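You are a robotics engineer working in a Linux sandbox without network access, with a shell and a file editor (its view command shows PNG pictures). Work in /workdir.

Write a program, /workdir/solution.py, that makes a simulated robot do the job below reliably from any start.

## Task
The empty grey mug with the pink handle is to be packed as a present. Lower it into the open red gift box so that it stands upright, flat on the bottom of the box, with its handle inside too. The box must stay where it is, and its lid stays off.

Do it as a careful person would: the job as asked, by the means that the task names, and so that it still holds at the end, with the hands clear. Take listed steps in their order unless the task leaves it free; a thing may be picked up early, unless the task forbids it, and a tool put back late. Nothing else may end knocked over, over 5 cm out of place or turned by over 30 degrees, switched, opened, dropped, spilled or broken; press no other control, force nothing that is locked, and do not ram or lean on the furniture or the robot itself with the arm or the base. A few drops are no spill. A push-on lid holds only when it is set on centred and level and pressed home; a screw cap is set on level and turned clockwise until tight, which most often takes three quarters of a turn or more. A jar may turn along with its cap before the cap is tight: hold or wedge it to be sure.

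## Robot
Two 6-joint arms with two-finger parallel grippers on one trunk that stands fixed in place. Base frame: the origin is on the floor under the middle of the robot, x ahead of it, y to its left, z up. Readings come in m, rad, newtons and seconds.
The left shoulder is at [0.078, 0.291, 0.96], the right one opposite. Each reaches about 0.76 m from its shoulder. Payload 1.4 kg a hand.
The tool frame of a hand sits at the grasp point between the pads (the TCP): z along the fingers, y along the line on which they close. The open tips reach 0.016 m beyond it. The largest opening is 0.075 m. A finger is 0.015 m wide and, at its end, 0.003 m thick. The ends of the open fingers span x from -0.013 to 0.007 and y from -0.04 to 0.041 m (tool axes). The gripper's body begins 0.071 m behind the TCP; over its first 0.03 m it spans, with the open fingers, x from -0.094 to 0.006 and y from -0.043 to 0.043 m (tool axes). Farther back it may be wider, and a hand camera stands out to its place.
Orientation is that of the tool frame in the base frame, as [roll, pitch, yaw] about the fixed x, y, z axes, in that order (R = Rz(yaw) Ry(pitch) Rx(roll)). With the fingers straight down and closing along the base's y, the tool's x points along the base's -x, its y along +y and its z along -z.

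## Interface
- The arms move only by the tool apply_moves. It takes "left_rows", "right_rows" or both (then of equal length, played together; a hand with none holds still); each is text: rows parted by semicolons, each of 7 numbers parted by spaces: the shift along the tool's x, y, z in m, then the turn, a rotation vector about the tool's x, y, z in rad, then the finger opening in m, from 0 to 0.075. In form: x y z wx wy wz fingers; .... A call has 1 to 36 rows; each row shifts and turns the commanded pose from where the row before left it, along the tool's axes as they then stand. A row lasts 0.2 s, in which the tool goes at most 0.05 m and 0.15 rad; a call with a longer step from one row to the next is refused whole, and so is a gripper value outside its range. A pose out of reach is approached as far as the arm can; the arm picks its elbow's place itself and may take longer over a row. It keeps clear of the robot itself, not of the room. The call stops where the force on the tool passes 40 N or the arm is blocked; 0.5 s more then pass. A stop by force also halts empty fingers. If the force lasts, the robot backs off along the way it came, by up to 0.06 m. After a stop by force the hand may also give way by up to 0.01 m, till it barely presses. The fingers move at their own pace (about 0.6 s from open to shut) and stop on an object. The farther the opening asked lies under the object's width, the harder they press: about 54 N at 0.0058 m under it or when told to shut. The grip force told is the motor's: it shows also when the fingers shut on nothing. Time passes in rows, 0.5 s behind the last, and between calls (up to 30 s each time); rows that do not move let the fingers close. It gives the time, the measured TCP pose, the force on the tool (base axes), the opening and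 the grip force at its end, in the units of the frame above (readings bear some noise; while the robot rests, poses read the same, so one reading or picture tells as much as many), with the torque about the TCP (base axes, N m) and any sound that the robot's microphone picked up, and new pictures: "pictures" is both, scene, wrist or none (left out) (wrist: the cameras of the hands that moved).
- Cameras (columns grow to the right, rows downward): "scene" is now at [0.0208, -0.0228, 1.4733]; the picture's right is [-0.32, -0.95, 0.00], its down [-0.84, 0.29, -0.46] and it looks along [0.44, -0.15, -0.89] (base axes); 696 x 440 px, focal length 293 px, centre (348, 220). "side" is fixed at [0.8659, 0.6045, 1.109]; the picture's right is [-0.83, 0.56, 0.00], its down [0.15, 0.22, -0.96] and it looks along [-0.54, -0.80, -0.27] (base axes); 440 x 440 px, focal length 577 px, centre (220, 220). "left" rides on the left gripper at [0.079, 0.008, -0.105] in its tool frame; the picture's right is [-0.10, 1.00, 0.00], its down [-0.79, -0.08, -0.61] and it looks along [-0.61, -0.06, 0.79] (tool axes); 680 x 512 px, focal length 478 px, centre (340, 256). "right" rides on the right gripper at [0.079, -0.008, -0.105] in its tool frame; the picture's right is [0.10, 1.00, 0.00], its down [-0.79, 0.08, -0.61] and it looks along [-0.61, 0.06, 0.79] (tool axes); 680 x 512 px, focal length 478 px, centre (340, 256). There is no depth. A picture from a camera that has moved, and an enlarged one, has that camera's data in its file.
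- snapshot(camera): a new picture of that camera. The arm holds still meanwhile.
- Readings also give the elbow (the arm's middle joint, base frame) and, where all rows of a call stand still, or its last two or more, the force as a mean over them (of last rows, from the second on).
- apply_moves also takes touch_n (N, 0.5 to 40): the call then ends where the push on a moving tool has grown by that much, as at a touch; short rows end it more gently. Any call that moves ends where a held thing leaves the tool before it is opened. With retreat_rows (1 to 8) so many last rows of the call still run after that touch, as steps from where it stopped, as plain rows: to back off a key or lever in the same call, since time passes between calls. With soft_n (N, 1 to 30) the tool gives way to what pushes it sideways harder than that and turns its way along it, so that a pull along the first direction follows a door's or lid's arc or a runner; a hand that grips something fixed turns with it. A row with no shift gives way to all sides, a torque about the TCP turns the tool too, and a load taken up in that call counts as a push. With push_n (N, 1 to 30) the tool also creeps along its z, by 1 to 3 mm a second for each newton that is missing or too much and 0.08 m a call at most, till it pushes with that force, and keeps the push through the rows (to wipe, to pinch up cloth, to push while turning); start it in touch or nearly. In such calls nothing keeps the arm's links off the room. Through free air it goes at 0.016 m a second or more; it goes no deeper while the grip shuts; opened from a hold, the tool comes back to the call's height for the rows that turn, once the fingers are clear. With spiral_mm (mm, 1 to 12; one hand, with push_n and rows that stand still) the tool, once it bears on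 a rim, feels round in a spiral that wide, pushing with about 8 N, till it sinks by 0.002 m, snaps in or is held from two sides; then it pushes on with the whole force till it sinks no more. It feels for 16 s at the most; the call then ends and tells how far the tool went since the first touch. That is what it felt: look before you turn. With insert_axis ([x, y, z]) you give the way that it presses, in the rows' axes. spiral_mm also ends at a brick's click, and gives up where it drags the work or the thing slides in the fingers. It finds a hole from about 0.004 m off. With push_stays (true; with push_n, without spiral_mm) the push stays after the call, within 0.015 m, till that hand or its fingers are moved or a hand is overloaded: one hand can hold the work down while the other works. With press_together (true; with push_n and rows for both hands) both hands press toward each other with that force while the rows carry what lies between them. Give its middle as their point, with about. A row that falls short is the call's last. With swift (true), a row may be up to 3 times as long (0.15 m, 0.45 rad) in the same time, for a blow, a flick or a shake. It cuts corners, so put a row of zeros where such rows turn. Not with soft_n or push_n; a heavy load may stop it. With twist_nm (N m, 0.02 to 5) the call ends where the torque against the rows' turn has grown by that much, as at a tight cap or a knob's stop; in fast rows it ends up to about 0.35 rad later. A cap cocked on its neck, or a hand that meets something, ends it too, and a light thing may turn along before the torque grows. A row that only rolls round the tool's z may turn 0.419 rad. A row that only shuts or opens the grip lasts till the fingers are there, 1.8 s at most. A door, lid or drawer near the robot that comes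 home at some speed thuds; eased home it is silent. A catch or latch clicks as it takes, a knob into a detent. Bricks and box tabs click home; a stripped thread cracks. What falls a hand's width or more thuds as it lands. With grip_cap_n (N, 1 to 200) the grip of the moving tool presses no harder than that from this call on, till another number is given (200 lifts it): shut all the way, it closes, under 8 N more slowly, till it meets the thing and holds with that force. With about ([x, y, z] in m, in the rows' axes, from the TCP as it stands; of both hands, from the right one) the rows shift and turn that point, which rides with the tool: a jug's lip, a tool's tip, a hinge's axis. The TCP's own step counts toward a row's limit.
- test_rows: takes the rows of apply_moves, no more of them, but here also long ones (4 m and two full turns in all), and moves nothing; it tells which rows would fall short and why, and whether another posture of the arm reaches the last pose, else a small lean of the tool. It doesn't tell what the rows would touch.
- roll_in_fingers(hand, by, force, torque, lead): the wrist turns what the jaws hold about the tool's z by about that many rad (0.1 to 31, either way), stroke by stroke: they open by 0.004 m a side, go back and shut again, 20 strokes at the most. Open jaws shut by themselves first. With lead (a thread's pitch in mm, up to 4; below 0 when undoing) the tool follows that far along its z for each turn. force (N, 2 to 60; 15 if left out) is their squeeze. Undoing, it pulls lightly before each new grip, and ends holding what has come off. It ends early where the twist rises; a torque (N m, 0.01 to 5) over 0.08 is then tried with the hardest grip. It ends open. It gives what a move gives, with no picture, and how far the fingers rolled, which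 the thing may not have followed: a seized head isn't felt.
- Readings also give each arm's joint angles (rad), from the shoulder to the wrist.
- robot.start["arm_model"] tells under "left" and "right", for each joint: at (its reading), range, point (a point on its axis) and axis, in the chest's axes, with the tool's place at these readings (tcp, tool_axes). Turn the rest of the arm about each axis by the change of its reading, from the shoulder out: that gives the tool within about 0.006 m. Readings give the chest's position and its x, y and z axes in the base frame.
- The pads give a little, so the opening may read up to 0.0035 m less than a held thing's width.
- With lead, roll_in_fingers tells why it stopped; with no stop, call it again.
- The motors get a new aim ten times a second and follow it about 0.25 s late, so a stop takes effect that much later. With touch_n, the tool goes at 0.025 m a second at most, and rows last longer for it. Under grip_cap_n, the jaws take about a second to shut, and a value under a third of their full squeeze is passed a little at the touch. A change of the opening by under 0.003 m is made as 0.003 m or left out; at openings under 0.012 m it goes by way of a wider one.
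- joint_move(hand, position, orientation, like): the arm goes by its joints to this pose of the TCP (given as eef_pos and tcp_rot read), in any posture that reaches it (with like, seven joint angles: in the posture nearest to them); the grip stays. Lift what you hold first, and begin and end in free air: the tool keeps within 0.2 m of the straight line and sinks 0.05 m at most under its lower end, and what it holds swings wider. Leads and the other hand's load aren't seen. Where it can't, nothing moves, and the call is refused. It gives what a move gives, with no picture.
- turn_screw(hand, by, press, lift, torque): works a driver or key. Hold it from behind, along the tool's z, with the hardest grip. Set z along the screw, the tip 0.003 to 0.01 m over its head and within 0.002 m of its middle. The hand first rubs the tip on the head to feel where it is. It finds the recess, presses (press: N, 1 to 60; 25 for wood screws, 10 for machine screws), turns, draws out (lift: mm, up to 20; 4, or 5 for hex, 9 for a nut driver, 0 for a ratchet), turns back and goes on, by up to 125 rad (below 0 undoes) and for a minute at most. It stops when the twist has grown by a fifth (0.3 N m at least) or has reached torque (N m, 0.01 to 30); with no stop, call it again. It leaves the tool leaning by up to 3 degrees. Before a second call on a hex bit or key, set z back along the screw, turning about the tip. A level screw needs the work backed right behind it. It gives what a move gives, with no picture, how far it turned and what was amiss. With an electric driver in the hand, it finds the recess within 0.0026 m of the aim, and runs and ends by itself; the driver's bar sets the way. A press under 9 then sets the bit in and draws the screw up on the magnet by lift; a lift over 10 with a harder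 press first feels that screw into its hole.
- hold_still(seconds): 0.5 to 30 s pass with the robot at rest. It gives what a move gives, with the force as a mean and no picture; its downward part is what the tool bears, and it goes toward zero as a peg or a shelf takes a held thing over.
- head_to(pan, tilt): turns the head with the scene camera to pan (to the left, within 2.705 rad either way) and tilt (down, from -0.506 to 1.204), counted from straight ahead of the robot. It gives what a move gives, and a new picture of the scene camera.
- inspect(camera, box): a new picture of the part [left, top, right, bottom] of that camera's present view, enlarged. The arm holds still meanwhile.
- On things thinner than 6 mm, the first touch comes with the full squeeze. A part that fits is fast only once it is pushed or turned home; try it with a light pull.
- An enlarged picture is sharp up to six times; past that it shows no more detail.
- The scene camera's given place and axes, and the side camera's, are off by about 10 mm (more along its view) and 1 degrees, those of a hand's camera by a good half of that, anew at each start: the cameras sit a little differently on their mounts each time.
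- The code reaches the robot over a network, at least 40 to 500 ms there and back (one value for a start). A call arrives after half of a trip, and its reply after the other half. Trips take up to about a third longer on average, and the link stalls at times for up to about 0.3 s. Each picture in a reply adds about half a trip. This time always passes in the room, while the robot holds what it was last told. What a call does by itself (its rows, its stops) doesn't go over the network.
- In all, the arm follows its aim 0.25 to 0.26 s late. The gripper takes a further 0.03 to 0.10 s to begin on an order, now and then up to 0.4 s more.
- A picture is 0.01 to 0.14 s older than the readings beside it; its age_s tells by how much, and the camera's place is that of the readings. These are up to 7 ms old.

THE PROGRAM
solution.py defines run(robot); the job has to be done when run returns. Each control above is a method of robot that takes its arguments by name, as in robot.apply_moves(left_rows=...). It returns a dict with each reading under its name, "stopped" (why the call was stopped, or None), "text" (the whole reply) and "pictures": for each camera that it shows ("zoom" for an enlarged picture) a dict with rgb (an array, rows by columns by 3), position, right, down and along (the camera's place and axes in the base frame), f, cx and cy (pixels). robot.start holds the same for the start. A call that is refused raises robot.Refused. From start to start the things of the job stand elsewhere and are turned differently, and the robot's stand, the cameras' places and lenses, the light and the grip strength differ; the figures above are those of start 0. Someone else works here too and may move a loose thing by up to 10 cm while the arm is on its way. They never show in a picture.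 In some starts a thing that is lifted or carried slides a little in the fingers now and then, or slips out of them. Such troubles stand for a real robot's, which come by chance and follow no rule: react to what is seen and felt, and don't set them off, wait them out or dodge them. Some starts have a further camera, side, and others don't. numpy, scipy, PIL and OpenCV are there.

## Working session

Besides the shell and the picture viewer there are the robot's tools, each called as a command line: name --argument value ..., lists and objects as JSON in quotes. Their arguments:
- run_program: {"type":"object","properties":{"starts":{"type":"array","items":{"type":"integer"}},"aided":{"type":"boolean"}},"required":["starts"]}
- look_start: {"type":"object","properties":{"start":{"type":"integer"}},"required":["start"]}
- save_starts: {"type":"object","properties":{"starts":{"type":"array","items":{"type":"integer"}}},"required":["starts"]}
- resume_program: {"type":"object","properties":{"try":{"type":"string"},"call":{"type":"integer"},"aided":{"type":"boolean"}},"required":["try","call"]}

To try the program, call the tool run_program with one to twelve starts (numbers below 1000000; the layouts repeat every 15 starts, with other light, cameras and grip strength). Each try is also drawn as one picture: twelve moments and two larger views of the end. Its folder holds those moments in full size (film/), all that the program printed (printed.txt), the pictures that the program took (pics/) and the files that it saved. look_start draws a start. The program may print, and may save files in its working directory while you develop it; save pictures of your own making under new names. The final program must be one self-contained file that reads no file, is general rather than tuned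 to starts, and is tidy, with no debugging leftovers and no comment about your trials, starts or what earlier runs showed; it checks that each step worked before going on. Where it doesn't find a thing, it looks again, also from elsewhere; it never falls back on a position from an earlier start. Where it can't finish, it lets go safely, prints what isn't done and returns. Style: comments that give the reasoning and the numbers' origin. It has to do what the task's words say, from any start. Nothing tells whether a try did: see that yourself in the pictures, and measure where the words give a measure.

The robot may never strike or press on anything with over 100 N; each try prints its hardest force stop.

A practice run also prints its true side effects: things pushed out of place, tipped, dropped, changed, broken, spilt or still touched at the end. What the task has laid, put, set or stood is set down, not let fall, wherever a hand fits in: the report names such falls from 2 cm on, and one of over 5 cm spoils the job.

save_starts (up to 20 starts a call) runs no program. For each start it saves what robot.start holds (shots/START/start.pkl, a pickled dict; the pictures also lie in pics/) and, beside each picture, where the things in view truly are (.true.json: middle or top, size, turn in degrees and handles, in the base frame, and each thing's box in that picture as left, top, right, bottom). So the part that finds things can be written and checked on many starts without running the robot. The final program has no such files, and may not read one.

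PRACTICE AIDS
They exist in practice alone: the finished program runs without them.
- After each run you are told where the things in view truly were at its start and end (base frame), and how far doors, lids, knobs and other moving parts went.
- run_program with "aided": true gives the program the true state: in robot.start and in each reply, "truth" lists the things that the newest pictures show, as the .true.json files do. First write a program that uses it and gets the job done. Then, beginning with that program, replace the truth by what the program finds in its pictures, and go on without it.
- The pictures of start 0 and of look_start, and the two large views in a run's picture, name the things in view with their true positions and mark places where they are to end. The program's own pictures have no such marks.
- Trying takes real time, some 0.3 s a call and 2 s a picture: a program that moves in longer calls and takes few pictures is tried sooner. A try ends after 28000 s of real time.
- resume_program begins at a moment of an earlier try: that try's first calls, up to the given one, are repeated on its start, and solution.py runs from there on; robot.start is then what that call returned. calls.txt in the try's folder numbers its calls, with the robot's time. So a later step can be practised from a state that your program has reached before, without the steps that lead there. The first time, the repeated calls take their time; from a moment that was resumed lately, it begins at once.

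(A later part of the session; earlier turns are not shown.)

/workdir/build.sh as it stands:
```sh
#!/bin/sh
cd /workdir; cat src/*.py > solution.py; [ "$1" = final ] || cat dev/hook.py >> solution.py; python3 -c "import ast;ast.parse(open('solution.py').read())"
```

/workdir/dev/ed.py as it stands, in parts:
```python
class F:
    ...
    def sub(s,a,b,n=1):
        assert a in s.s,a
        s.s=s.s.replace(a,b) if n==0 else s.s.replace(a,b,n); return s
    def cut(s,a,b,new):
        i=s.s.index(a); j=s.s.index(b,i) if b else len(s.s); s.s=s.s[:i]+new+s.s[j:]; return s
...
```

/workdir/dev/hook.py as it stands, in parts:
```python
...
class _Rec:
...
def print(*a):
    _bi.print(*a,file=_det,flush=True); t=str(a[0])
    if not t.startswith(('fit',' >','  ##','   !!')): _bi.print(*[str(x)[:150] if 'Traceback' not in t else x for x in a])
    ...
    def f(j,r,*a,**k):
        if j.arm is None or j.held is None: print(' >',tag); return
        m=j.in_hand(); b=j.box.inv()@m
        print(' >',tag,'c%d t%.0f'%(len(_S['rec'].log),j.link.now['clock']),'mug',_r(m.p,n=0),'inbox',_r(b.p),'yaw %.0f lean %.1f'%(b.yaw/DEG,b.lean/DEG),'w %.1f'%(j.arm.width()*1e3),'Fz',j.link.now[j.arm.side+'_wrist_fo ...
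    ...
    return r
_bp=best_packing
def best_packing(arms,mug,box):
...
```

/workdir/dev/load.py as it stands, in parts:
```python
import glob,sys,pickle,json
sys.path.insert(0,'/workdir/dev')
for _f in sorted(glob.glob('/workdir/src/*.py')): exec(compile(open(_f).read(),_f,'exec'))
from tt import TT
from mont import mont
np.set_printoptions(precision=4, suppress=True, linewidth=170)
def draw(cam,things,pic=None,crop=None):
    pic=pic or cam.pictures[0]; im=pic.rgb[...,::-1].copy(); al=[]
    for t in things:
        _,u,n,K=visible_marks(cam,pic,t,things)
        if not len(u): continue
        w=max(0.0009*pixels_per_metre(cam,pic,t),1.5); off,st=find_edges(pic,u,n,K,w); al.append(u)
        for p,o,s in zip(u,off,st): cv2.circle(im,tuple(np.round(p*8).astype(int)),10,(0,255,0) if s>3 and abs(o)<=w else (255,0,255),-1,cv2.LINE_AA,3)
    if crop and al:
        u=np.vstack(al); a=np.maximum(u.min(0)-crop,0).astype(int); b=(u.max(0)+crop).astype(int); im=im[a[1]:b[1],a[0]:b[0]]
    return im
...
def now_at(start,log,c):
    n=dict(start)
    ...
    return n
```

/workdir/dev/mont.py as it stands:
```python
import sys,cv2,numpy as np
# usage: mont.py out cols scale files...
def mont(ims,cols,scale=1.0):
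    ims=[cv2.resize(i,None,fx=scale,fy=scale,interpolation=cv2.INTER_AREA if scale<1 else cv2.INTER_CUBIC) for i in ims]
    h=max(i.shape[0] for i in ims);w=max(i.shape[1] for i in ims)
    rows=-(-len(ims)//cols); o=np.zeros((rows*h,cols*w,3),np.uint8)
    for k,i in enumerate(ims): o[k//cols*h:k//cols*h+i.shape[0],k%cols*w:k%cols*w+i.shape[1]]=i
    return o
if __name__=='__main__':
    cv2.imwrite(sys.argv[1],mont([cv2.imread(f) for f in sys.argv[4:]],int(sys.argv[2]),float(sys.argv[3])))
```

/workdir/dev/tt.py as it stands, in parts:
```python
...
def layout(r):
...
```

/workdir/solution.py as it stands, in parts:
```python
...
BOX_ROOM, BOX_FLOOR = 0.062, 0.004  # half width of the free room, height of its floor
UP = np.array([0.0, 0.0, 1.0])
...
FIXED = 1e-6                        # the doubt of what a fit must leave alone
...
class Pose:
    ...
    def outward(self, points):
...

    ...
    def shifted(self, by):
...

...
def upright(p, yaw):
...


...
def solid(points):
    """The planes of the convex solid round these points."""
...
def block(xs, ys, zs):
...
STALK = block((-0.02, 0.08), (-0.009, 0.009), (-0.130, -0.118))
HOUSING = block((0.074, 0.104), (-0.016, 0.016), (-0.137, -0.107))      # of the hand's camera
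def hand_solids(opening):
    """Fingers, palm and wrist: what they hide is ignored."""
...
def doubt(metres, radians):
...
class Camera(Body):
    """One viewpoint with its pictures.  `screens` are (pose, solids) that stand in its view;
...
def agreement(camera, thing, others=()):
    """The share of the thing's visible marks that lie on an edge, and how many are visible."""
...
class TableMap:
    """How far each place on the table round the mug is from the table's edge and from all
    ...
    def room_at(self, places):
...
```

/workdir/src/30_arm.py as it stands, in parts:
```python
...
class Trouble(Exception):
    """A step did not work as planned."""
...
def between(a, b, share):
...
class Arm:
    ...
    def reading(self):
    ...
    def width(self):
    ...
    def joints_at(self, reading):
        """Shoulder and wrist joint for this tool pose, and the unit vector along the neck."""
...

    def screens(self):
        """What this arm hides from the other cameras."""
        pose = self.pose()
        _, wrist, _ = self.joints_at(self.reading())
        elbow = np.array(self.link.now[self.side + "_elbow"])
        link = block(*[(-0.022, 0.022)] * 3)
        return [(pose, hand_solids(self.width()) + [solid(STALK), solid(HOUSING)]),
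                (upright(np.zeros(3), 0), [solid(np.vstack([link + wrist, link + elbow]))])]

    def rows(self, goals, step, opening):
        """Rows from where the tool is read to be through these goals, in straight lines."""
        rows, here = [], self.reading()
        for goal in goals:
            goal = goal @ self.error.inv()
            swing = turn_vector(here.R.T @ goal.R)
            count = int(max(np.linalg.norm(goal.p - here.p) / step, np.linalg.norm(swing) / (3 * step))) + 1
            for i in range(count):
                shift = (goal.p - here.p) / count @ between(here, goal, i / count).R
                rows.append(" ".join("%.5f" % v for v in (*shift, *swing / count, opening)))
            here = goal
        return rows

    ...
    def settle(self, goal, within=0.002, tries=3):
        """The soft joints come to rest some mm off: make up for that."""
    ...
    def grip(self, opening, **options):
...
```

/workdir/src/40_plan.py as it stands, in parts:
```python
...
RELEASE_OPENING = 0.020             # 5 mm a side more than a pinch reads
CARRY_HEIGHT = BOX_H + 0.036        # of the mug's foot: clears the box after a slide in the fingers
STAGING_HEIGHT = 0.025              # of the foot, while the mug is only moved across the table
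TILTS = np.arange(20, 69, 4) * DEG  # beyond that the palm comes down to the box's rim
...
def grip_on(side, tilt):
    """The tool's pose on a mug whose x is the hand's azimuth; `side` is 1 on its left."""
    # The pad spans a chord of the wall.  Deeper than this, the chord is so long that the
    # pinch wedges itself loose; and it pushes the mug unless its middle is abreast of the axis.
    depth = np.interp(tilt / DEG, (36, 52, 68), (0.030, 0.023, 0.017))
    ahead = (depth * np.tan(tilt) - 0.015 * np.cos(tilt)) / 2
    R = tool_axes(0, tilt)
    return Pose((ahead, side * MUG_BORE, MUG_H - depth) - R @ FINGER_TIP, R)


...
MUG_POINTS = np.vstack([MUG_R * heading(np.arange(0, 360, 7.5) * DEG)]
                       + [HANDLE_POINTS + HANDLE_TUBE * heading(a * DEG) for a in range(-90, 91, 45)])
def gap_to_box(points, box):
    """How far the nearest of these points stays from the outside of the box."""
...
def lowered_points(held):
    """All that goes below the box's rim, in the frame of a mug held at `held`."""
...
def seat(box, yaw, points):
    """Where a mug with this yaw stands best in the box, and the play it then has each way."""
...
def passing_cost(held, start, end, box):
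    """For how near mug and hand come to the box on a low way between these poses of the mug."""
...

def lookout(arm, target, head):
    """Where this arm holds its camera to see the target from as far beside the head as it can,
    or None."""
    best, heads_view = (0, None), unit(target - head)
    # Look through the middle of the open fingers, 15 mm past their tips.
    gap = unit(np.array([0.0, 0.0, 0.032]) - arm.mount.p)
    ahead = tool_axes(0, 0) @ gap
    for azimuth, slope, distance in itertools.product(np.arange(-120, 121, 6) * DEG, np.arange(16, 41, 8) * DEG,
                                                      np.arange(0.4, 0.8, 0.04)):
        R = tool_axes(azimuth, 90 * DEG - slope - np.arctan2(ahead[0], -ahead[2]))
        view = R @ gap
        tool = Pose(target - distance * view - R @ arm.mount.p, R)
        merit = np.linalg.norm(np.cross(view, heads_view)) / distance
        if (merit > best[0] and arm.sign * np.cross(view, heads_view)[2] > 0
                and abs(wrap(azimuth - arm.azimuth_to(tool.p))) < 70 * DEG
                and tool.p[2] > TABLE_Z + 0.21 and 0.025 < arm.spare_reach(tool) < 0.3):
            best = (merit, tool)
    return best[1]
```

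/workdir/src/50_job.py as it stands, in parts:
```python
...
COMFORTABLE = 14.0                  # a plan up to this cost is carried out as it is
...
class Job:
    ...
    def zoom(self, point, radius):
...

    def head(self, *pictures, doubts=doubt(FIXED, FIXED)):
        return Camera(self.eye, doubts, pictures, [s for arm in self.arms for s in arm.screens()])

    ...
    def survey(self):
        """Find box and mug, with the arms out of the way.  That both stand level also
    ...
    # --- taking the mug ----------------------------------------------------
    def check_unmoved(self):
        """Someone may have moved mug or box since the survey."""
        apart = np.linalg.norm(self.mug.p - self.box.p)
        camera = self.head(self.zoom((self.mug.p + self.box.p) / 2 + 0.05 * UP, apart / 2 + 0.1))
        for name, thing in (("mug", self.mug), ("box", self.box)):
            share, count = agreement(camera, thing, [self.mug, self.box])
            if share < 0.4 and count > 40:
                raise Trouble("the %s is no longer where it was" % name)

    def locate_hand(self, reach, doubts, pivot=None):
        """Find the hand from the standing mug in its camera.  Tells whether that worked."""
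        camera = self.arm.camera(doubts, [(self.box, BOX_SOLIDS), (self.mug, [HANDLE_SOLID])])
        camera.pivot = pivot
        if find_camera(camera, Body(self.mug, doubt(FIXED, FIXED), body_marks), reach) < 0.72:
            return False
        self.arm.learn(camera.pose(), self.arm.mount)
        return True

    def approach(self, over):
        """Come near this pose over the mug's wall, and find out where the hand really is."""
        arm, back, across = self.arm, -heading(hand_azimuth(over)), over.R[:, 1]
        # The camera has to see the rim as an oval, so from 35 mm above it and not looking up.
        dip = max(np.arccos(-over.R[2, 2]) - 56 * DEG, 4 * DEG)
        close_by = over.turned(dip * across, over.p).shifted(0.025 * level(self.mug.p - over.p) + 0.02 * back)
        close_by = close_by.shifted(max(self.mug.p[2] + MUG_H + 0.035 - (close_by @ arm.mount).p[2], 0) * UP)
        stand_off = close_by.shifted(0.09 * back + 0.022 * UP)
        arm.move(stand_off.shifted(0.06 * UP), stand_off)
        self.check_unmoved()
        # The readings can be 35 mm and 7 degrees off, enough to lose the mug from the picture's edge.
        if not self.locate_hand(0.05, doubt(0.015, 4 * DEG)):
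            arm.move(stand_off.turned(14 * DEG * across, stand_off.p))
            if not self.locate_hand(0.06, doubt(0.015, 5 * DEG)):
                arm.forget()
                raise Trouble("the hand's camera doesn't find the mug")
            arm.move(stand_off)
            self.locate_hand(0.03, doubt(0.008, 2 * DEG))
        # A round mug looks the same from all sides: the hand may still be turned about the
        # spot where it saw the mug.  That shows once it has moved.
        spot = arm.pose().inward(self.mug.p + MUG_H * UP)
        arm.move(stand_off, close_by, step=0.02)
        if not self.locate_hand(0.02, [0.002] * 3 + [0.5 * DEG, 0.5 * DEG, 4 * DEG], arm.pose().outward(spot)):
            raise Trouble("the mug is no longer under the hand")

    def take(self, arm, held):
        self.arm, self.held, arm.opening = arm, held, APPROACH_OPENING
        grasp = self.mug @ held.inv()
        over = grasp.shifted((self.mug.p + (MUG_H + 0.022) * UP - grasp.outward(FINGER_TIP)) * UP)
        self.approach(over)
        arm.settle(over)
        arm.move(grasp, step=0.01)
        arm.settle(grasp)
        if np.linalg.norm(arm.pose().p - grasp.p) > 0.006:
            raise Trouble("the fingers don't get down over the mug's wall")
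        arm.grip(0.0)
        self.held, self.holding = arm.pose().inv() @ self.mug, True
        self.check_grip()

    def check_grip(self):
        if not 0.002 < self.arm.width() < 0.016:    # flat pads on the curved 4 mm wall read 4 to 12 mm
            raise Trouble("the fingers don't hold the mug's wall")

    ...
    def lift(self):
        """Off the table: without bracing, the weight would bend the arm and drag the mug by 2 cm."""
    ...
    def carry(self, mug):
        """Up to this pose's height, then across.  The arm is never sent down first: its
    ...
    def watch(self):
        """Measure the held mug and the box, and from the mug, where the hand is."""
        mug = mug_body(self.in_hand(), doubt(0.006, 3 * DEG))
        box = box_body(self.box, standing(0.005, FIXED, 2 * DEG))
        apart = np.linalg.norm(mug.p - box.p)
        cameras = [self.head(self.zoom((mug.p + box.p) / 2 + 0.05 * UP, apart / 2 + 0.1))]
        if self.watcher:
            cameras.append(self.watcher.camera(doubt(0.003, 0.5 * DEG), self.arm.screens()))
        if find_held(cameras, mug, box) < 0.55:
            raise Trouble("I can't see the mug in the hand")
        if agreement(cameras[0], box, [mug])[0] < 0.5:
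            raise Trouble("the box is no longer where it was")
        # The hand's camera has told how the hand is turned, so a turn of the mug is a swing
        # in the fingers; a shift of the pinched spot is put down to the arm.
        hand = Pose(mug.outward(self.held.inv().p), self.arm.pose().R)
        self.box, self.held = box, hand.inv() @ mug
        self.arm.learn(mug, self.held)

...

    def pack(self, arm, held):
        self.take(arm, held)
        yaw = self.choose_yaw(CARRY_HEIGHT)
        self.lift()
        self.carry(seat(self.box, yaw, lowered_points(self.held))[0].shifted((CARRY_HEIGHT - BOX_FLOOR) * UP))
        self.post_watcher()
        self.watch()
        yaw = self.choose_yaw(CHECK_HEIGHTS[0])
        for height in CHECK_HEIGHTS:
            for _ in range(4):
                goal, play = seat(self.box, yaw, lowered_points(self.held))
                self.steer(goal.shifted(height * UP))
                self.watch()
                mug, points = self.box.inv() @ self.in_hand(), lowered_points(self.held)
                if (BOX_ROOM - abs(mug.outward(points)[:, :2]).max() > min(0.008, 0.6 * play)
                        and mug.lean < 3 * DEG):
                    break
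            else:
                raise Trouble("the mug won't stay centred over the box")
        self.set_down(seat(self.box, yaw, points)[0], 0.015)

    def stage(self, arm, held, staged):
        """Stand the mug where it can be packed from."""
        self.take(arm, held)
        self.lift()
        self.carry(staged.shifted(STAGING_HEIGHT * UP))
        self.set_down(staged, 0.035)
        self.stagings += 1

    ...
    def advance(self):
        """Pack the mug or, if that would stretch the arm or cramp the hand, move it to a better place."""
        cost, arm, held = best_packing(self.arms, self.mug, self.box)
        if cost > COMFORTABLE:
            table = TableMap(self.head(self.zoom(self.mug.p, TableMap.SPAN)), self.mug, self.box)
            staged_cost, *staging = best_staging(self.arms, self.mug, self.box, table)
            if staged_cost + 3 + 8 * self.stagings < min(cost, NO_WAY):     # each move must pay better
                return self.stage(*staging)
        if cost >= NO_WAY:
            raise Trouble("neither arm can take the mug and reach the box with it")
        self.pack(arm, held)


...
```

```bash
cd /workdir && head -14 runs/012_start37/detail.txt | cut -c1-200; ls runs/012_start37/film; sed -n 15,26p runs/012_start37/calls.txt; python3 dev/cl.py '012*' | tail -20;  python3 dev/su.py '012*' | cut -c1-190
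```

```text
fit mount 0.97 [2.6, 4.9, -7.6]
fit mount 0.86 [-1.1, 1.9, 3.4]
fit001 c6 find_box | 0.94/124 p[515.6, -167.5, 773.8] y30 l0.2 d[-16.4, 8.5, 23.8]
fit002 c6 find_mug | 0.14/133 p[538.3, -143.8, 787.1] y30 l0.4 d[22.7, 23.7, 9.3] | 0.93/112
fit003 c7 find_mug | 0.95/148 p[477.7, 145.2, 779.4] y-0 l0.2 d[-27.3, -9.8, 29.4] | 0.00/0
fit004 c7 survey | 0.92/124 p[515.7, -170.7, 749.4] y31 l0.0 d[0.1, -3.2, -0.6] | 0.89/184 p[479.1, 142.2, 750.7] y173 l0.0 d[1.5, -3.0, 0.7] | cam[-0.0, 0.0, -26.0] [-0.3, -0.0, 0.0]
 > survey packed False ('mug', [0.477, 0.16, 0.8], 153.0, 0, 0.75)
 > plan cost 5.7 right side 1 tilt 52 swing -4 handle 131 play 13.0
fit005 c10 locate_hand | 0.97/111 | cam[-14.0, -8.0, 1.0] [1.9, -0.5, 0.9]
fit006 c12 locate_hand | 0.98/105 | cam[-5.0, 3.0, -2.0] [-0.1, 0.0, -1.2]
 > take c17 t25 mug [479.0, 142.0, 751.0] inbox [127.6, 288.0, 1.3] yaw 143 lean 0.0 w 7.8 Fz 1.7 spare 58 TRUE mug [478.0, 159.0] y150 tilt 1 foot 0 box [529.0, -164.0] y121 clear -278
 > lift c18 t28 mug [474.0, 138.0, 755.0] inbox [121.2, 287.0, 5.5] yaw 143 lean 1.6 w 7.8 Fz -6.0 spare 55 TRUE mug [473.0, 155.0] y150 tilt 1 foot 0 box [529.0, -164.0] y121 clear -277
   !! 20 apply_moves stopped in row 6 (right hand): the held thing left the tool; the commanded pose is now the measured one ['stopped in row 6 (right hand): the held thing left the tool; the commande
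  ## carry trouble: the right arm was stopped (stopped in row 6 (right hand): the held thing left the tool; the commanded pose is now the measured one)
00_0s.png
01_22s.png
02_48s.png
03_63s.png
04_82s.png
05_98s.png
06_127s.png
07_151s.png
08_185s.png
09_206s.png
10_236s.png
11_242s.png
15 22.0 s apply_moves
16 23.8 s apply_moves
17 25.4 s apply_moves
18 27.5 s apply_moves
19 29.9 s apply_moves
20 32.2 s apply_moves
21 33.3 s apply_moves
22 34.7 s apply_moves
23 39.8 s apply_moves
24 41.0 s head_to
25 41.5 s inspect
26 42.0 s inspect
012_start18  right tilt 48 side -1  turn*side  -6 (before -0) ahead -2 across*side -3 w 8.5 tilt 2
012_start24  right tilt 51 side -1  turn*side  -0 (before -0) ahead -0 across*side +1 w 7.3 tilt 1
012_start28  right tilt 57 side -1  turn*side  -4 (before -0) ahead -1 across*side +1 w 8.6 tilt 1
012_start30   left tilt 62 side -1  turn*side  -2 (before -0) ahead -1 across*side +0 w 8.4 tilt 0
012_start31   left tilt 45 side +1  turn*side  -5 (before +0) ahead -3 across*side +1 w 7.3 tilt 1
012_start31  right tilt 57 side -1  turn*side  +2 (before -0) ahead +1 across*side -0 w 8.1 tilt 0
012_start34   left tilt 58 side +1  turn*side  -6 (before +0) ahead -4 across*side -1 w 9.1 tilt 1
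012_start34  right tilt 57 side -1  turn*side  -5 (before -0) ahead -4 across*side -0 w 8.5 tilt 1
012_start35  right tilt 59 side +1  turn*side  -1 (before +0) ahead -1 across*side +1 w 8.2 tilt 1
012_start35  right tilt 63 side +1  turn*side  -9 (before +0) ahead -4 across*side +2 w 11.4 tilt 0
012_start36   left tilt 44 side +1  turn*side  -7 (before +0) ahead -5 across*side +0 w 7.7 tilt 1
012_start36  right tilt 49 side -1  turn*side  +1 (before -0) ahead +1 across*side -0 w 7.3 tilt 0
012_start37  right tilt 51 side +1  turn*side  -3 (before +0) ahead -1 across*side -2 w 7.8 tilt 1
012_start38   left tilt 48 side +1  turn*side  -2 (before +0) ahead -1 across*side -0 w 7.4 tilt 1
012_start40   left tilt 53 side +1  turn*side  +1 (before +0) ahead +1 across*side +1 w 7.5 tilt 0
012_start40  right tilt 68 side -1  turn*side  -2 (before -0) ahead -1 across*side -1 w 9.1 tilt 1
012_start44   left tilt 63 side +1  turn*side  -3 (before +0) ahead -1 across*side +1 w 8.6 tilt 0
012_start44  right tilt 39 side -1  turn*side  +3 (before -0) ahead +3 across*side -1 w 8.6 tilt 1
-2.6666666666666665 3.2145502536643185 [-0.083797   1.8520833]
012_start18 boxmove 1@c80 yaw 0 | maxtilt 3 | first watch tilt 3 foot 132 | inside clear [10, 12] tilt [1, 0] | watches 5 minshare 0.86 w ['8.5'] ['8.0'] spare 66
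012_start24 boxmove 1@c63 yaw 0 | maxtilt 6 | first watch tilt 4 foot 137 | inside clear [10, 12, 12] tilt [1, 0, 1] | watches 6 minshare 0.86 w ['7.3'] ['6.3'] spare 49
012_start28 boxmove 1@c55 yaw 0 | maxtilt 2 | first watch tilt 2 foot 133 | inside clear [11, 12] tilt [0, 0] | watches 5 minshare 0.91 w ['8.6'] ['8.3'] spare 73
012_start30 boxmove 1@c54 yaw 0 | maxtilt 3 | first watch tilt 3 foot 136 | inside clear [12, 10] tilt [1, 1] | watches 5 minshare 0.72 w ['8.4'] ['8.4'] spare 50
012_start31 boxmove 1@c91 yaw 0 | maxtilt 4 | first watch tilt 4 foot 133 | inside clear [11, 11] tilt [0, 0] | watches 5 minshare 0.86 w ['7.3', '8.1'] ['7.8'] spare 19
012_start34 boxmove 1@c108 yaw 0 | maxtilt 11 | first watch tilt 11 foot 131 | inside clear [10, 10] tilt [3, 0] | watches 5 minshare 0.86 w ['9.1', '8.5'] ['6.2'] spare 10
012_start35 boxmove 1@c100 yaw 0 | maxtilt 13 | first watch tilt 13 foot 122 | inside clear [12, 11, 13] tilt [2, 1, 0] | watches 8 minshare 0.72 w ['8.2', '11.4'] ['5.3'] spare 29
012_start36 boxmove 1@c90 yaw 0 | maxtilt 5 | first watch tilt 1 foot 131 | inside clear [12, 13] tilt [1, 1] | watches 5 minshare 0.88 w ['7.7', '7.3'] ['7.3'] spare 56
012_start37 boxmove 0@c0 yaw 0 | maxtilt 94 | first watch tilt 0 foot 0 | inside clear [] tilt [] | watches 0 minshare 0.00 w ['7.8'] [] spare 55
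012_start38 boxmove 1@c62 yaw 0 | maxtilt 2 | first watch tilt 2 foot 140 | inside clear [12, 11] tilt [0, 0] | watches 5 minshare 0.92 w ['7.4'] ['7.3'] spare 16
012_start40 boxmove 1@c104 yaw 0 | maxtilt 4 | first watch tilt 4 foot 141 | inside clear [12, 11] tilt [0, 1] | watches 5 minshare 0.90 w ['7.5', '9.1'] ['8.6'] spare 30
012_start44 boxmove 1@c101 yaw 0 | maxtilt 4 | first watch tilt 1 foot 134 | inside clear [12, 11] tilt [0, 1] | watches 5 minshare 0.89 w ['8.6', '8.6'] ['8.3'] spare 35
```

View /workdir/runs/012_start37/film.png

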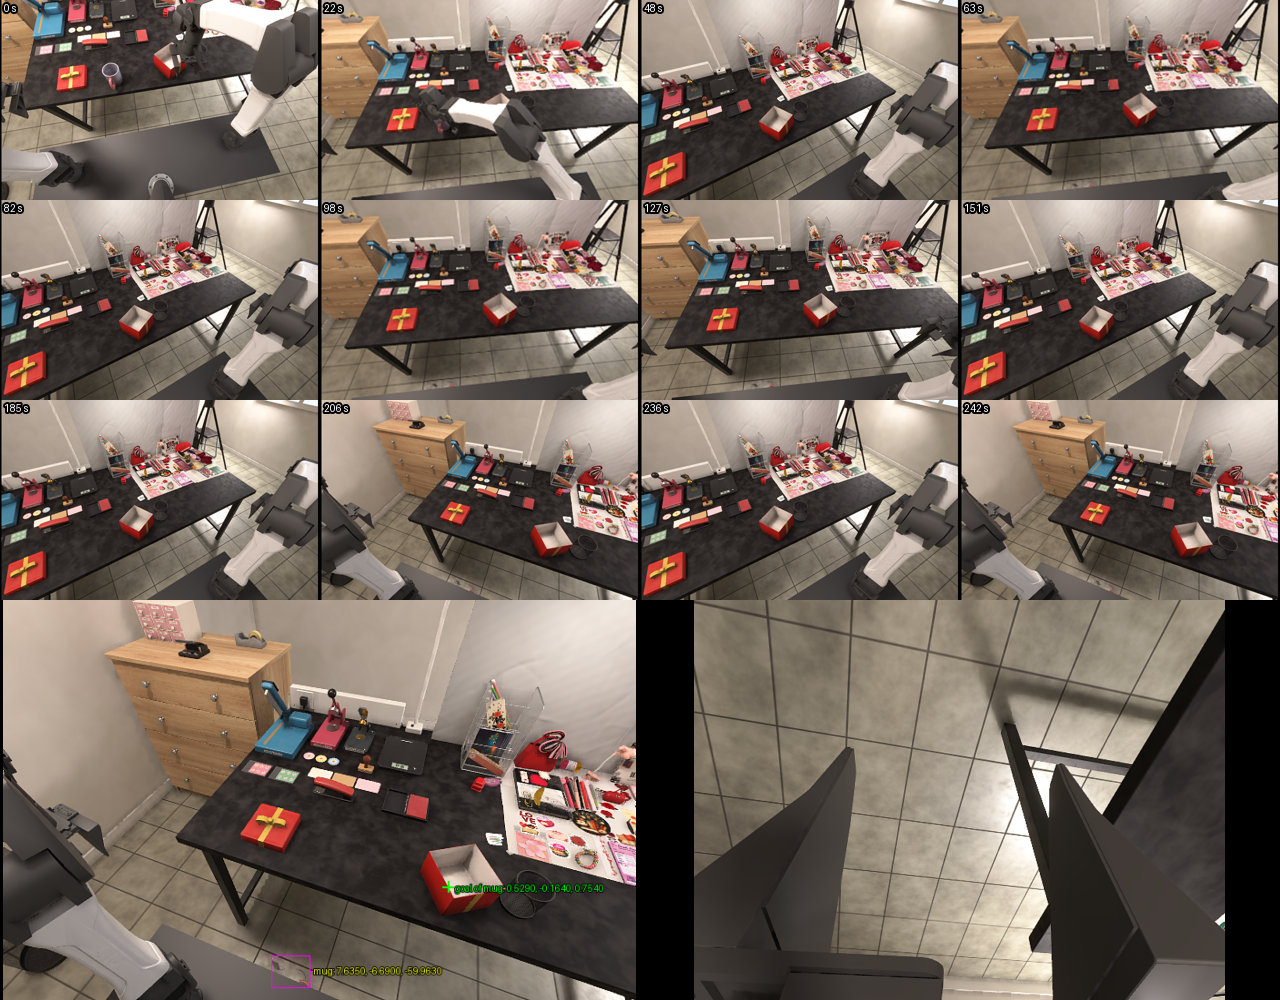

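```bash
cd /workdir && cat > dev/so.py <<'E'
exec(open('dev/load.py').read())
def mugT(r):
    for t in r.get('truth') or []:
        if t['name']=='mug' and 'centre' in t: return t
tot=0
for d in sorted(glob.glob('runs/'+sys.argv[1])):
    try: start,log=pickle.load(open(d+'/log.pkl','rb'))
    except Exception: continue
    g=None; n_g=0
    for c,(n,k,r) in enumerate(log):
        if n!='apply_moves': continue
        h='left' if 'left_rows' in k else 'right'
        rows=np.array([[float(v) for v in x.split()] for x in k[h+'_rows'].split(';')])
        if rows[0,6]==0 and g is None: g=dict(h=h,t=r['clock'],p=np.array(r[h+'_eef_pos']),path=0,last=np.array(r[h+'_eef_pos']),w=[r[h+'_grip_width']],m=mugT(r)); n_g+=1; tot+=1; continue
        if g and h==g['h']:
            p=np.array(r[h+'_eef_pos']); g['path']+=np.linalg.norm(p-g['last']); g['last']=p
            if r['stopped'] and 'left the tool' in r['stopped']:
                m=mugT(r); m2=[mugT(x[2]) for x in log[c+1:c+6] if mugT(x[2])]; m2=m2[-1] if m2 else None; mb=mugT(log[c-1][2])
                print('%-12s c%-3d grip#%d t+%.1f path %3.0f up %3.0f across %3.0f row %s/%d step %.0f w %s before tilt %s foot %s -> after %s'%(d[5:],c+1,n_g,r['clock']-g['t'],g['path']*1e3,(p-g['p'])[2]*1e3,np.linalg.norm((p-g['p'])[:2])*1e3,r['stopped'].split()[3],len(rows),np.linalg.norm(rows[0,:3])*1e3,np.round(np.array(g['w'])*1e3,1)[-3:],mb and mb['tilt'],mb and round(mb['foot_top_z'][0]*1e3-750),m2 and (np.round((np.array(m2['centre'])-g['m']['centre'])*1e3).astype(int).tolist(),m2['tilt']) if g['m'] else None)); g=None
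            elif rows[0,6]>0: g=None
            else: g['w'].append(r[h+'_grip_width'])
print(tot,'grips')
E
python3 dev/so.py '0*' | cut -c1-200
```

```text
007_start2   c18  grip#1 t+4.7 path 114 up 110 across   7 row 6/8 step 15 w [7.7 7.7] before tilt 2 foot 0 -> after None
008_start1   c38  grip#1 t+3.8 path 112 up 111 across   5 row 6/8 step 15 w [9.2 8.9] before tilt 5 foot 2 -> after ([22, 20, -5], 0)
008_start5   c19  grip#1 t+4.1 path 101 up  99 across   7 row 5/8 step 14 w [10.7  7.8] before tilt 5 foot -1 -> after ([-12, 13, -1], 0)
009_start1   c55  grip#1 t+5.6 path  71 up  53 across  38 row 6/11 step 8 w [8.4 8.4 8.4] before tilt 1 foot 17 -> after ([-12, 16, -1], 0)
009_start6   c24  grip#1 t+8.5 path 184 up  53 across 155 row 16/16 step 10 w [6.5 6.5 6.5] before tilt 2 foot 20 -> after ([-87, -87, 0], 0)
010_start1   c322 grip#6 t+5.0 path 152 up 152 across   2 row 8/8 step 14 w [9.2 8.9] before tilt 2 foot 6 -> after ([20, -70, -1], 0)
010_start1   c363 grip#7 t+3.9 path 114 up 113 across   5 row 6/8 step 14 w [13.2  7.8] before tilt 7 foot -5 -> after ([1, 53, 0], 0)
010_start1   c382 grip#8 t+4.1 path 116 up 115 across   3 row 6/8 step 15 w [9.5 8.6] before tilt 2 foot 0 -> after ([15, -39, 0], 0)
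010_start11  c19  grip#1 t+4.8 path 114 up 112 across   4 row 6/8 step 14 w [8.4 8.2] before tilt 1 foot 5 -> after ([-27, -20, 0], 0)
010_start5   c154 grip#3 t+4.3 path 122 up 121 across   5 row 6/8 step 14 w [10.7  8.4] before tilt 4 foot 0 -> after ([-25, 36, 0], 0)
011_start25  c24  grip#1 t+5.8 path  81 up  58 across  45 row 8/11 step 7 w [8.1 8.1 8.1] before tilt 1 foot 19 -> after ([-24, 25, -1], 0)
012_start35  c20  grip#1 t+3.9 path  81 up  79 across   8 row 4/9 step 14 w [8.2 7.7] before tilt 0 foot 1 -> after ([-7, 0, -1], 0)
012_start37  c20  grip#1 t+6.8 path 237 up 160 across 102 row 6/18 step 17 w [7.8 7.8 7.8] before tilt 2 foot 131 -> after ([7157, -6849, -60764], 66)
97 grips
```

```bash
cd /workdir && for s in 011_start16 011_start21 012_start34 012_start44 012_start18 011_start19; do echo $s; grep -E '> survey|##|plan' runs/$s/detail.txt | cut -c1-110 | head -9; done; ls runs/012_start18/pics | grep zoom.png | head -12 | tr '\n' ' '
```

```text
011_start16
 > survey packed False ('mug', [0.667, 0.09, 0.8], -133.0, 0, 0.75)
 > plan cost 19.7 left side 1 tilt 64 swing -8 handle -88 play 8.4
  ## take trouble: the mug is no longer under the hand
 > survey packed False ('mug', [0.59, 0.101, 0.8], -133.0, 0, 0.75)
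 > plan cost 13.8 right side -1 tilt 64 swing -16 handle -136 play 12.8
 > survey packed True ('mug', [0.589, -0.112, 0.804], -124.0, 0, 0.754)
011_start21
 > survey packed False ('mug', [0.632, 0.111, 0.8], -91.0, 0, 0.75)
 > plan cost 29.2 left side -1 tilt 68 swing -32 handle -21 play 12.5
  ## take trouble: the mug is no longer under the hand
 > survey packed False ('mug', [0.657, 0.157, 0.8], -89.0, 0, 0.75)
 > plan cost 19.1 left side -1 tilt 64 swing -32 handle -25 play 12.7
 > survey packed False ('mug', [0.542, 0.013, 0.8], -127.0, 0, 0.75)
 > plan cost 2.9 right side -1 tilt 48 swing 8 handle -149 play 13.3
 > survey packed True ('mug', [0.578, -0.163, 0.804], -175.0, 0, 0.754)
012_start34
 > survey packed False ('mug', [0.634, 0.052, 0.8], -112.0, 0, 0.75)
 > plan cost 14.6 right side -1 tilt 64 swing -8 handle -117 play 13.1
  ## take trouble: the mug is no longer under the hand
 > survey packed False ('mug', [0.693, 0.057, 0.8], -106.0, 0, 0.75)
 > survey packed False ('mug', [0.589, 0.043, 0.8], -121.0, 0, 0.75)
 > plan cost 6.9 right side -1 tilt 56 swing -16 handle -119 play 13.0
 > survey packed True ('mug', [0.65, -0.161, 0.804], -111.0, 0, 0.754)
012_start44
 > survey packed False ('mug', [0.686, -0.023, 0.8], -64.0, 0, 0.75) ('box', [0.546, -0.244, 0.798], 149.0, 0,
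 > plan cost 15.9 right side -1 tilt 64 swing -16 handle -53 play 12.3
  ## take trouble: the mug is no longer under the hand
 > survey packed False ('mug', [0.709, 0.03, 0.8], -63.0, 0, 0.75) ('box', [0.546, -0.244, 0.798], 149.0, 0, 0
 > survey packed False ('mug', [0.564, -0.026, 0.8], -63.0, 0, 0.75) ('box', [0.546, -0.244, 0.798], 149.0, 0,
 > plan cost 3.3 right side -1 tilt 40 swing -16 handle -57 play 12.9
 > survey packed True ('mug', [0.545, -0.252, 0.804], -97.0, 0, 0.754) ('box', [0.546, -0.244, 0.799], 149.0, 
012_start18
 > survey packed False ('mug', [0.509, -0.052, 0.8], -131.0, 0, 0.75) ('box', [0.599, -0.411, 0.798], 46.0, 0,
 > plan cost 1.5 right side -1 tilt 40 swing 12 handle -153 play 13.2
  ## take trouble: the mug is no longer where it was
 > survey packed False ('mug', [0.56, -0.023, 0.8], -132.0, 0, 0.75) ('box', [0.599, -0.411, 0.798], 46.0, 0, 
 > plan cost 3.5 right side -1 tilt 48 swing 4 handle -146 play 12.6
  ## take trouble: the box is no longer where it was
 > survey packed False ('mug', [0.56, -0.023, 0.8], -132.0, 0, 0.75) ('box', [0.599, -0.411, 0.798], 46.0, 0, 
 > plan cost 3.5 right side -1 tilt 48 swing 4 handle -146 play 12.6
  ## take trouble: the box is no longer where it was
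011_start19
 > survey packed False ('mug', [0.634, 0.052, 0.8], -112.0, 0, 0.75)
 > plan cost 15.8 right side -1 tilt 64 swing -8 handle -116 play 13.1
  ## take trouble: the mug is no longer where it was
 > survey packed False ('mug', [0.672, -0.006, 0.8], -109.0, 0, 0.75)
 > plan cost 24.5 right side -1 tilt 64 swing -0 handle -117 play 12.9
 > survey packed False ('mug', [0.611, 0.053, 0.8], -93.0, 0, 0.75)
 > plan cost 13.9 right side -1 tilt 64 swing 8 handle -115 play 13.1
 > survey packed True ('mug', [0.652, -0.161, 0.804], -107.0, 0, 0.754)
007_zoom.png 008_zoom.png 011_zoom.png 017_zoom.png 018_zoom.png 021_zoom.png 027_zoom.png 028_zoom.png 031_zoom.png 037_zoom.png 038_zoom.png 041_zoom.png 
```

```bash
cd /workdir && python3 dev/mont.py /tmp/a.png 2 0.9 runs/012_start18/pics/021_zoom.png runs/012_start18/pics/041_zoom.png
```

```text
(no output)
```

View /tmp/a.png

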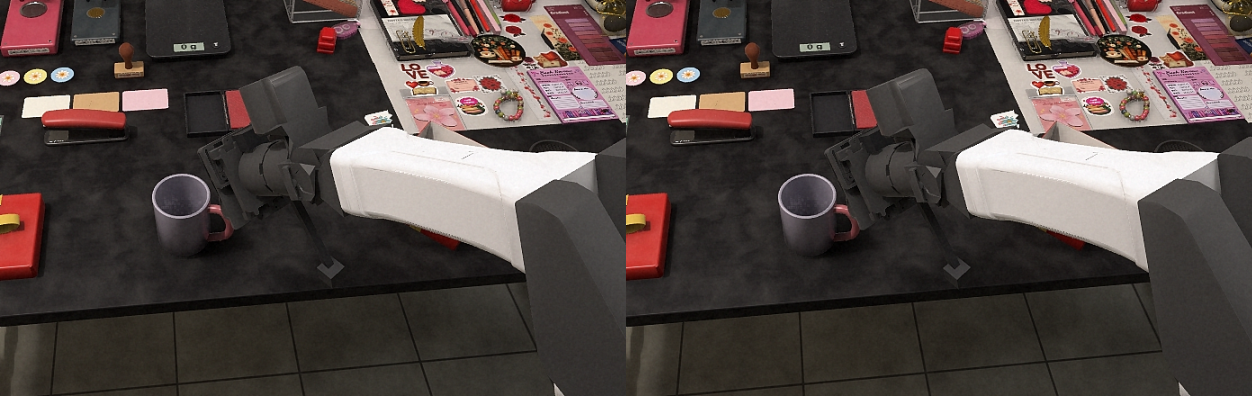

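```bash
cd /workdir && cp -r src dev/src_v4 && python3 - <<'E'
import sys; sys.path.insert(0,'dev')
from ed import F
with F('src/30_arm.py') as f:
    f.cut("    def screens(self):","    def rows(",'''    def screens(self, girth=0.022):
        """What this arm hides from the other cameras, with links of this half width."""
        shoulder, wrist, _ = self.joints_at(self.reading())
        elbow, joint = np.array(self.link.now[self.side + "_elbow"]), block(*[(-girth, girth)] * 3)
        return [(self.pose(), hand_solids(self.width()) + [solid(STALK), solid(HOUSING)]),
                (upright(np.zeros(3), 0), [solid(np.vstack([joint + end, joint + elbow])) for end in (wrist, shoulder)])]

''')
with F('src/40_plan.py') as f:
    f.sub("    ahead = (depth * np.tan(tilt) - 0.015 * np.cos(tilt)) / 2","    ahead = (depth * np.tan(tilt) - 0.012 * np.cos(tilt) + 0.001) / 2")
    f.sub("def lookout(",'''def rising_place(held, mug, end, box, table):
    """How far the mug can be carried low on its way to `end`, over the free table and a
    hand's breadth short of the box.  Whatever falls from there doesn't fall far."""
    place, room = mug, min(0.06, 0.8 * table.room_at(mug.p))
    for share in np.arange(0.05, 1, 0.05):
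        pose = between(mug, upright(np.r_[end.p[:2], mug.p[2]], end.yaw), share)
        if (table.room_at(pose.p) < room or gap_to_box(pose.outward(MUG_POINTS), box) < 0.05
                or passing_cost(held, mug, pose, box) > 3):
            break
        place = pose
    return place


def lookout(''')
    f.sub("over the free table and a\n    hand's breadth short of the box.  Whatever falls from there doesn't fall far.","over free table and up to\n    5 cm from the box.  Should it slip there, it doesn't fall far.")
with F('src/50_job.py') as f:
    f.sub('''doubts=doubt(FIXED, FIXED)):
        return Camera(self.eye, doubts, pictures, [s for arm in self.arms for s in arm.screens()])''','''doubts=doubt(FIXED, FIXED), **masking):
        return Camera(self.eye, doubts, pictures, [s for arm in self.arms for s in arm.screens(**masking)])

    def look_at_both(self, mug):
        return self.zoom((mug.p + self.box.p) / 2 + 0.05 * UP, np.linalg.norm(mug.p - self.box.p) / 2 + 0.1)

    def check_unmoved(self, picture, name, thing, other):
        """Someone may have moved the thing since the survey.  Only what the arms can't hide counts."""
        share, count = agreement(self.head(picture, girth=0.055), thing, [other])
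        if share < 0.35 and count > 40:
            raise Trouble("the %s is no longer where it was" % name)''')
    f.cut("    def check_unmoved(self):","    def locate_hand(","")
    f.sub("        self.check_unmoved()\n",'''        picture = self.look_at_both(self.mug)
        self.check_unmoved(picture, "mug", self.mug, self.box)
        self.check_unmoved(picture, "box", self.box, self.mug)
''')
    f.sub('''        apart = np.linalg.norm(mug.p - box.p)
        cameras = [self.head(self.zoom((mug.p + box.p) / 2 + 0.05 * UP, apart / 2 + 0.1))]
''','''        cameras = [self.head(self.look_at_both(mug))]
''')
    f.sub('''        if agreement(cameras[0], box, [mug])[0] < 0.5:
            raise Trouble("the box is no longer where it was")
''','''        self.check_unmoved(cameras[0].pictures[0], "box", box, mug)
''')
    f.sub('''        arm.grip(0.0)
''','''        arm.grip(0.0)
        for higher in (0.002, 0.004):
            if arm.width() > 0.0096:    # the pads sit askew or too deep, and would work loose
                arm.grip(RELEASE_OPENING)
                arm.settle(grasp.shifted(higher * UP), within=0.0015)
                arm.grip(0.0)
''')
    f.sub("    def pack(self, arm, held):","    def pack(self, arm, held, table):")
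    f.sub('''        self.lift()
        self.carry(seat(self.box, yaw, lowered_points(self.held))[0].shifted((CARRY_HEIGHT - BOX_FLOOR) * UP))
''','''        goal = seat(self.box, yaw, lowered_points(self.held))[0]
        beside = rising_place(self.held, self.mug, goal, self.box, table)
        self.lift()
        if np.linalg.norm(beside.p - self.mug.p) > 0.03:
            self.carry(beside.shifted(LOW_HEIGHT * UP))
        self.carry(goal.shifted((CARRY_HEIGHT - BOX_FLOOR) * UP))
''')
    f.sub('''        if cost > COMFORTABLE:
            table = TableMap(self.head(self.zoom(self.mug.p, TableMap.SPAN)), self.mug, self.box)
''','''        table = TableMap(self.head(self.zoom(self.mug.p, TableMap.SPAN)), self.mug, self.box)
        if cost > COMFORTABLE:
''')
    f.sub("self.pack(arm, held)","self.pack(arm, held, table)")
for p in('src/40_plan.py','src/50_job.py'):
    with F(p) as f: f.sub("STAGING_HEIGHT = 0.025              # of the foot, while the mug is only moved across the table","LOW_HEIGHT = 0.025                  # of the foot, while the mug is only moved across the table") if 'plan' in p else None; f.sub("STAGING_HEIGHT","LOW_HEIGHT",0)
with F('dev/hook.py') as f:
    f.sub("_bp=best_packing","""_rp=rising_place
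def rising_place(held,mug,end,box,table):
    r=_rp(held,mug,end,box,table); print(' > rise after %.0f of %.0f mm, room %.0f -> %.0f'%(np.linalg.norm(r.p-mug.p)*1e3,np.linalg.norm(end.p-mug.p)*1e3,table.room_at(mug.p)*1e3,table.room_at(r.p)*1e3)); return r
_bp=best_packing""")
E
./build.sh; python3 -m pyflakes solution.py 2>/dev/null | head
```

```text
(no output)
```

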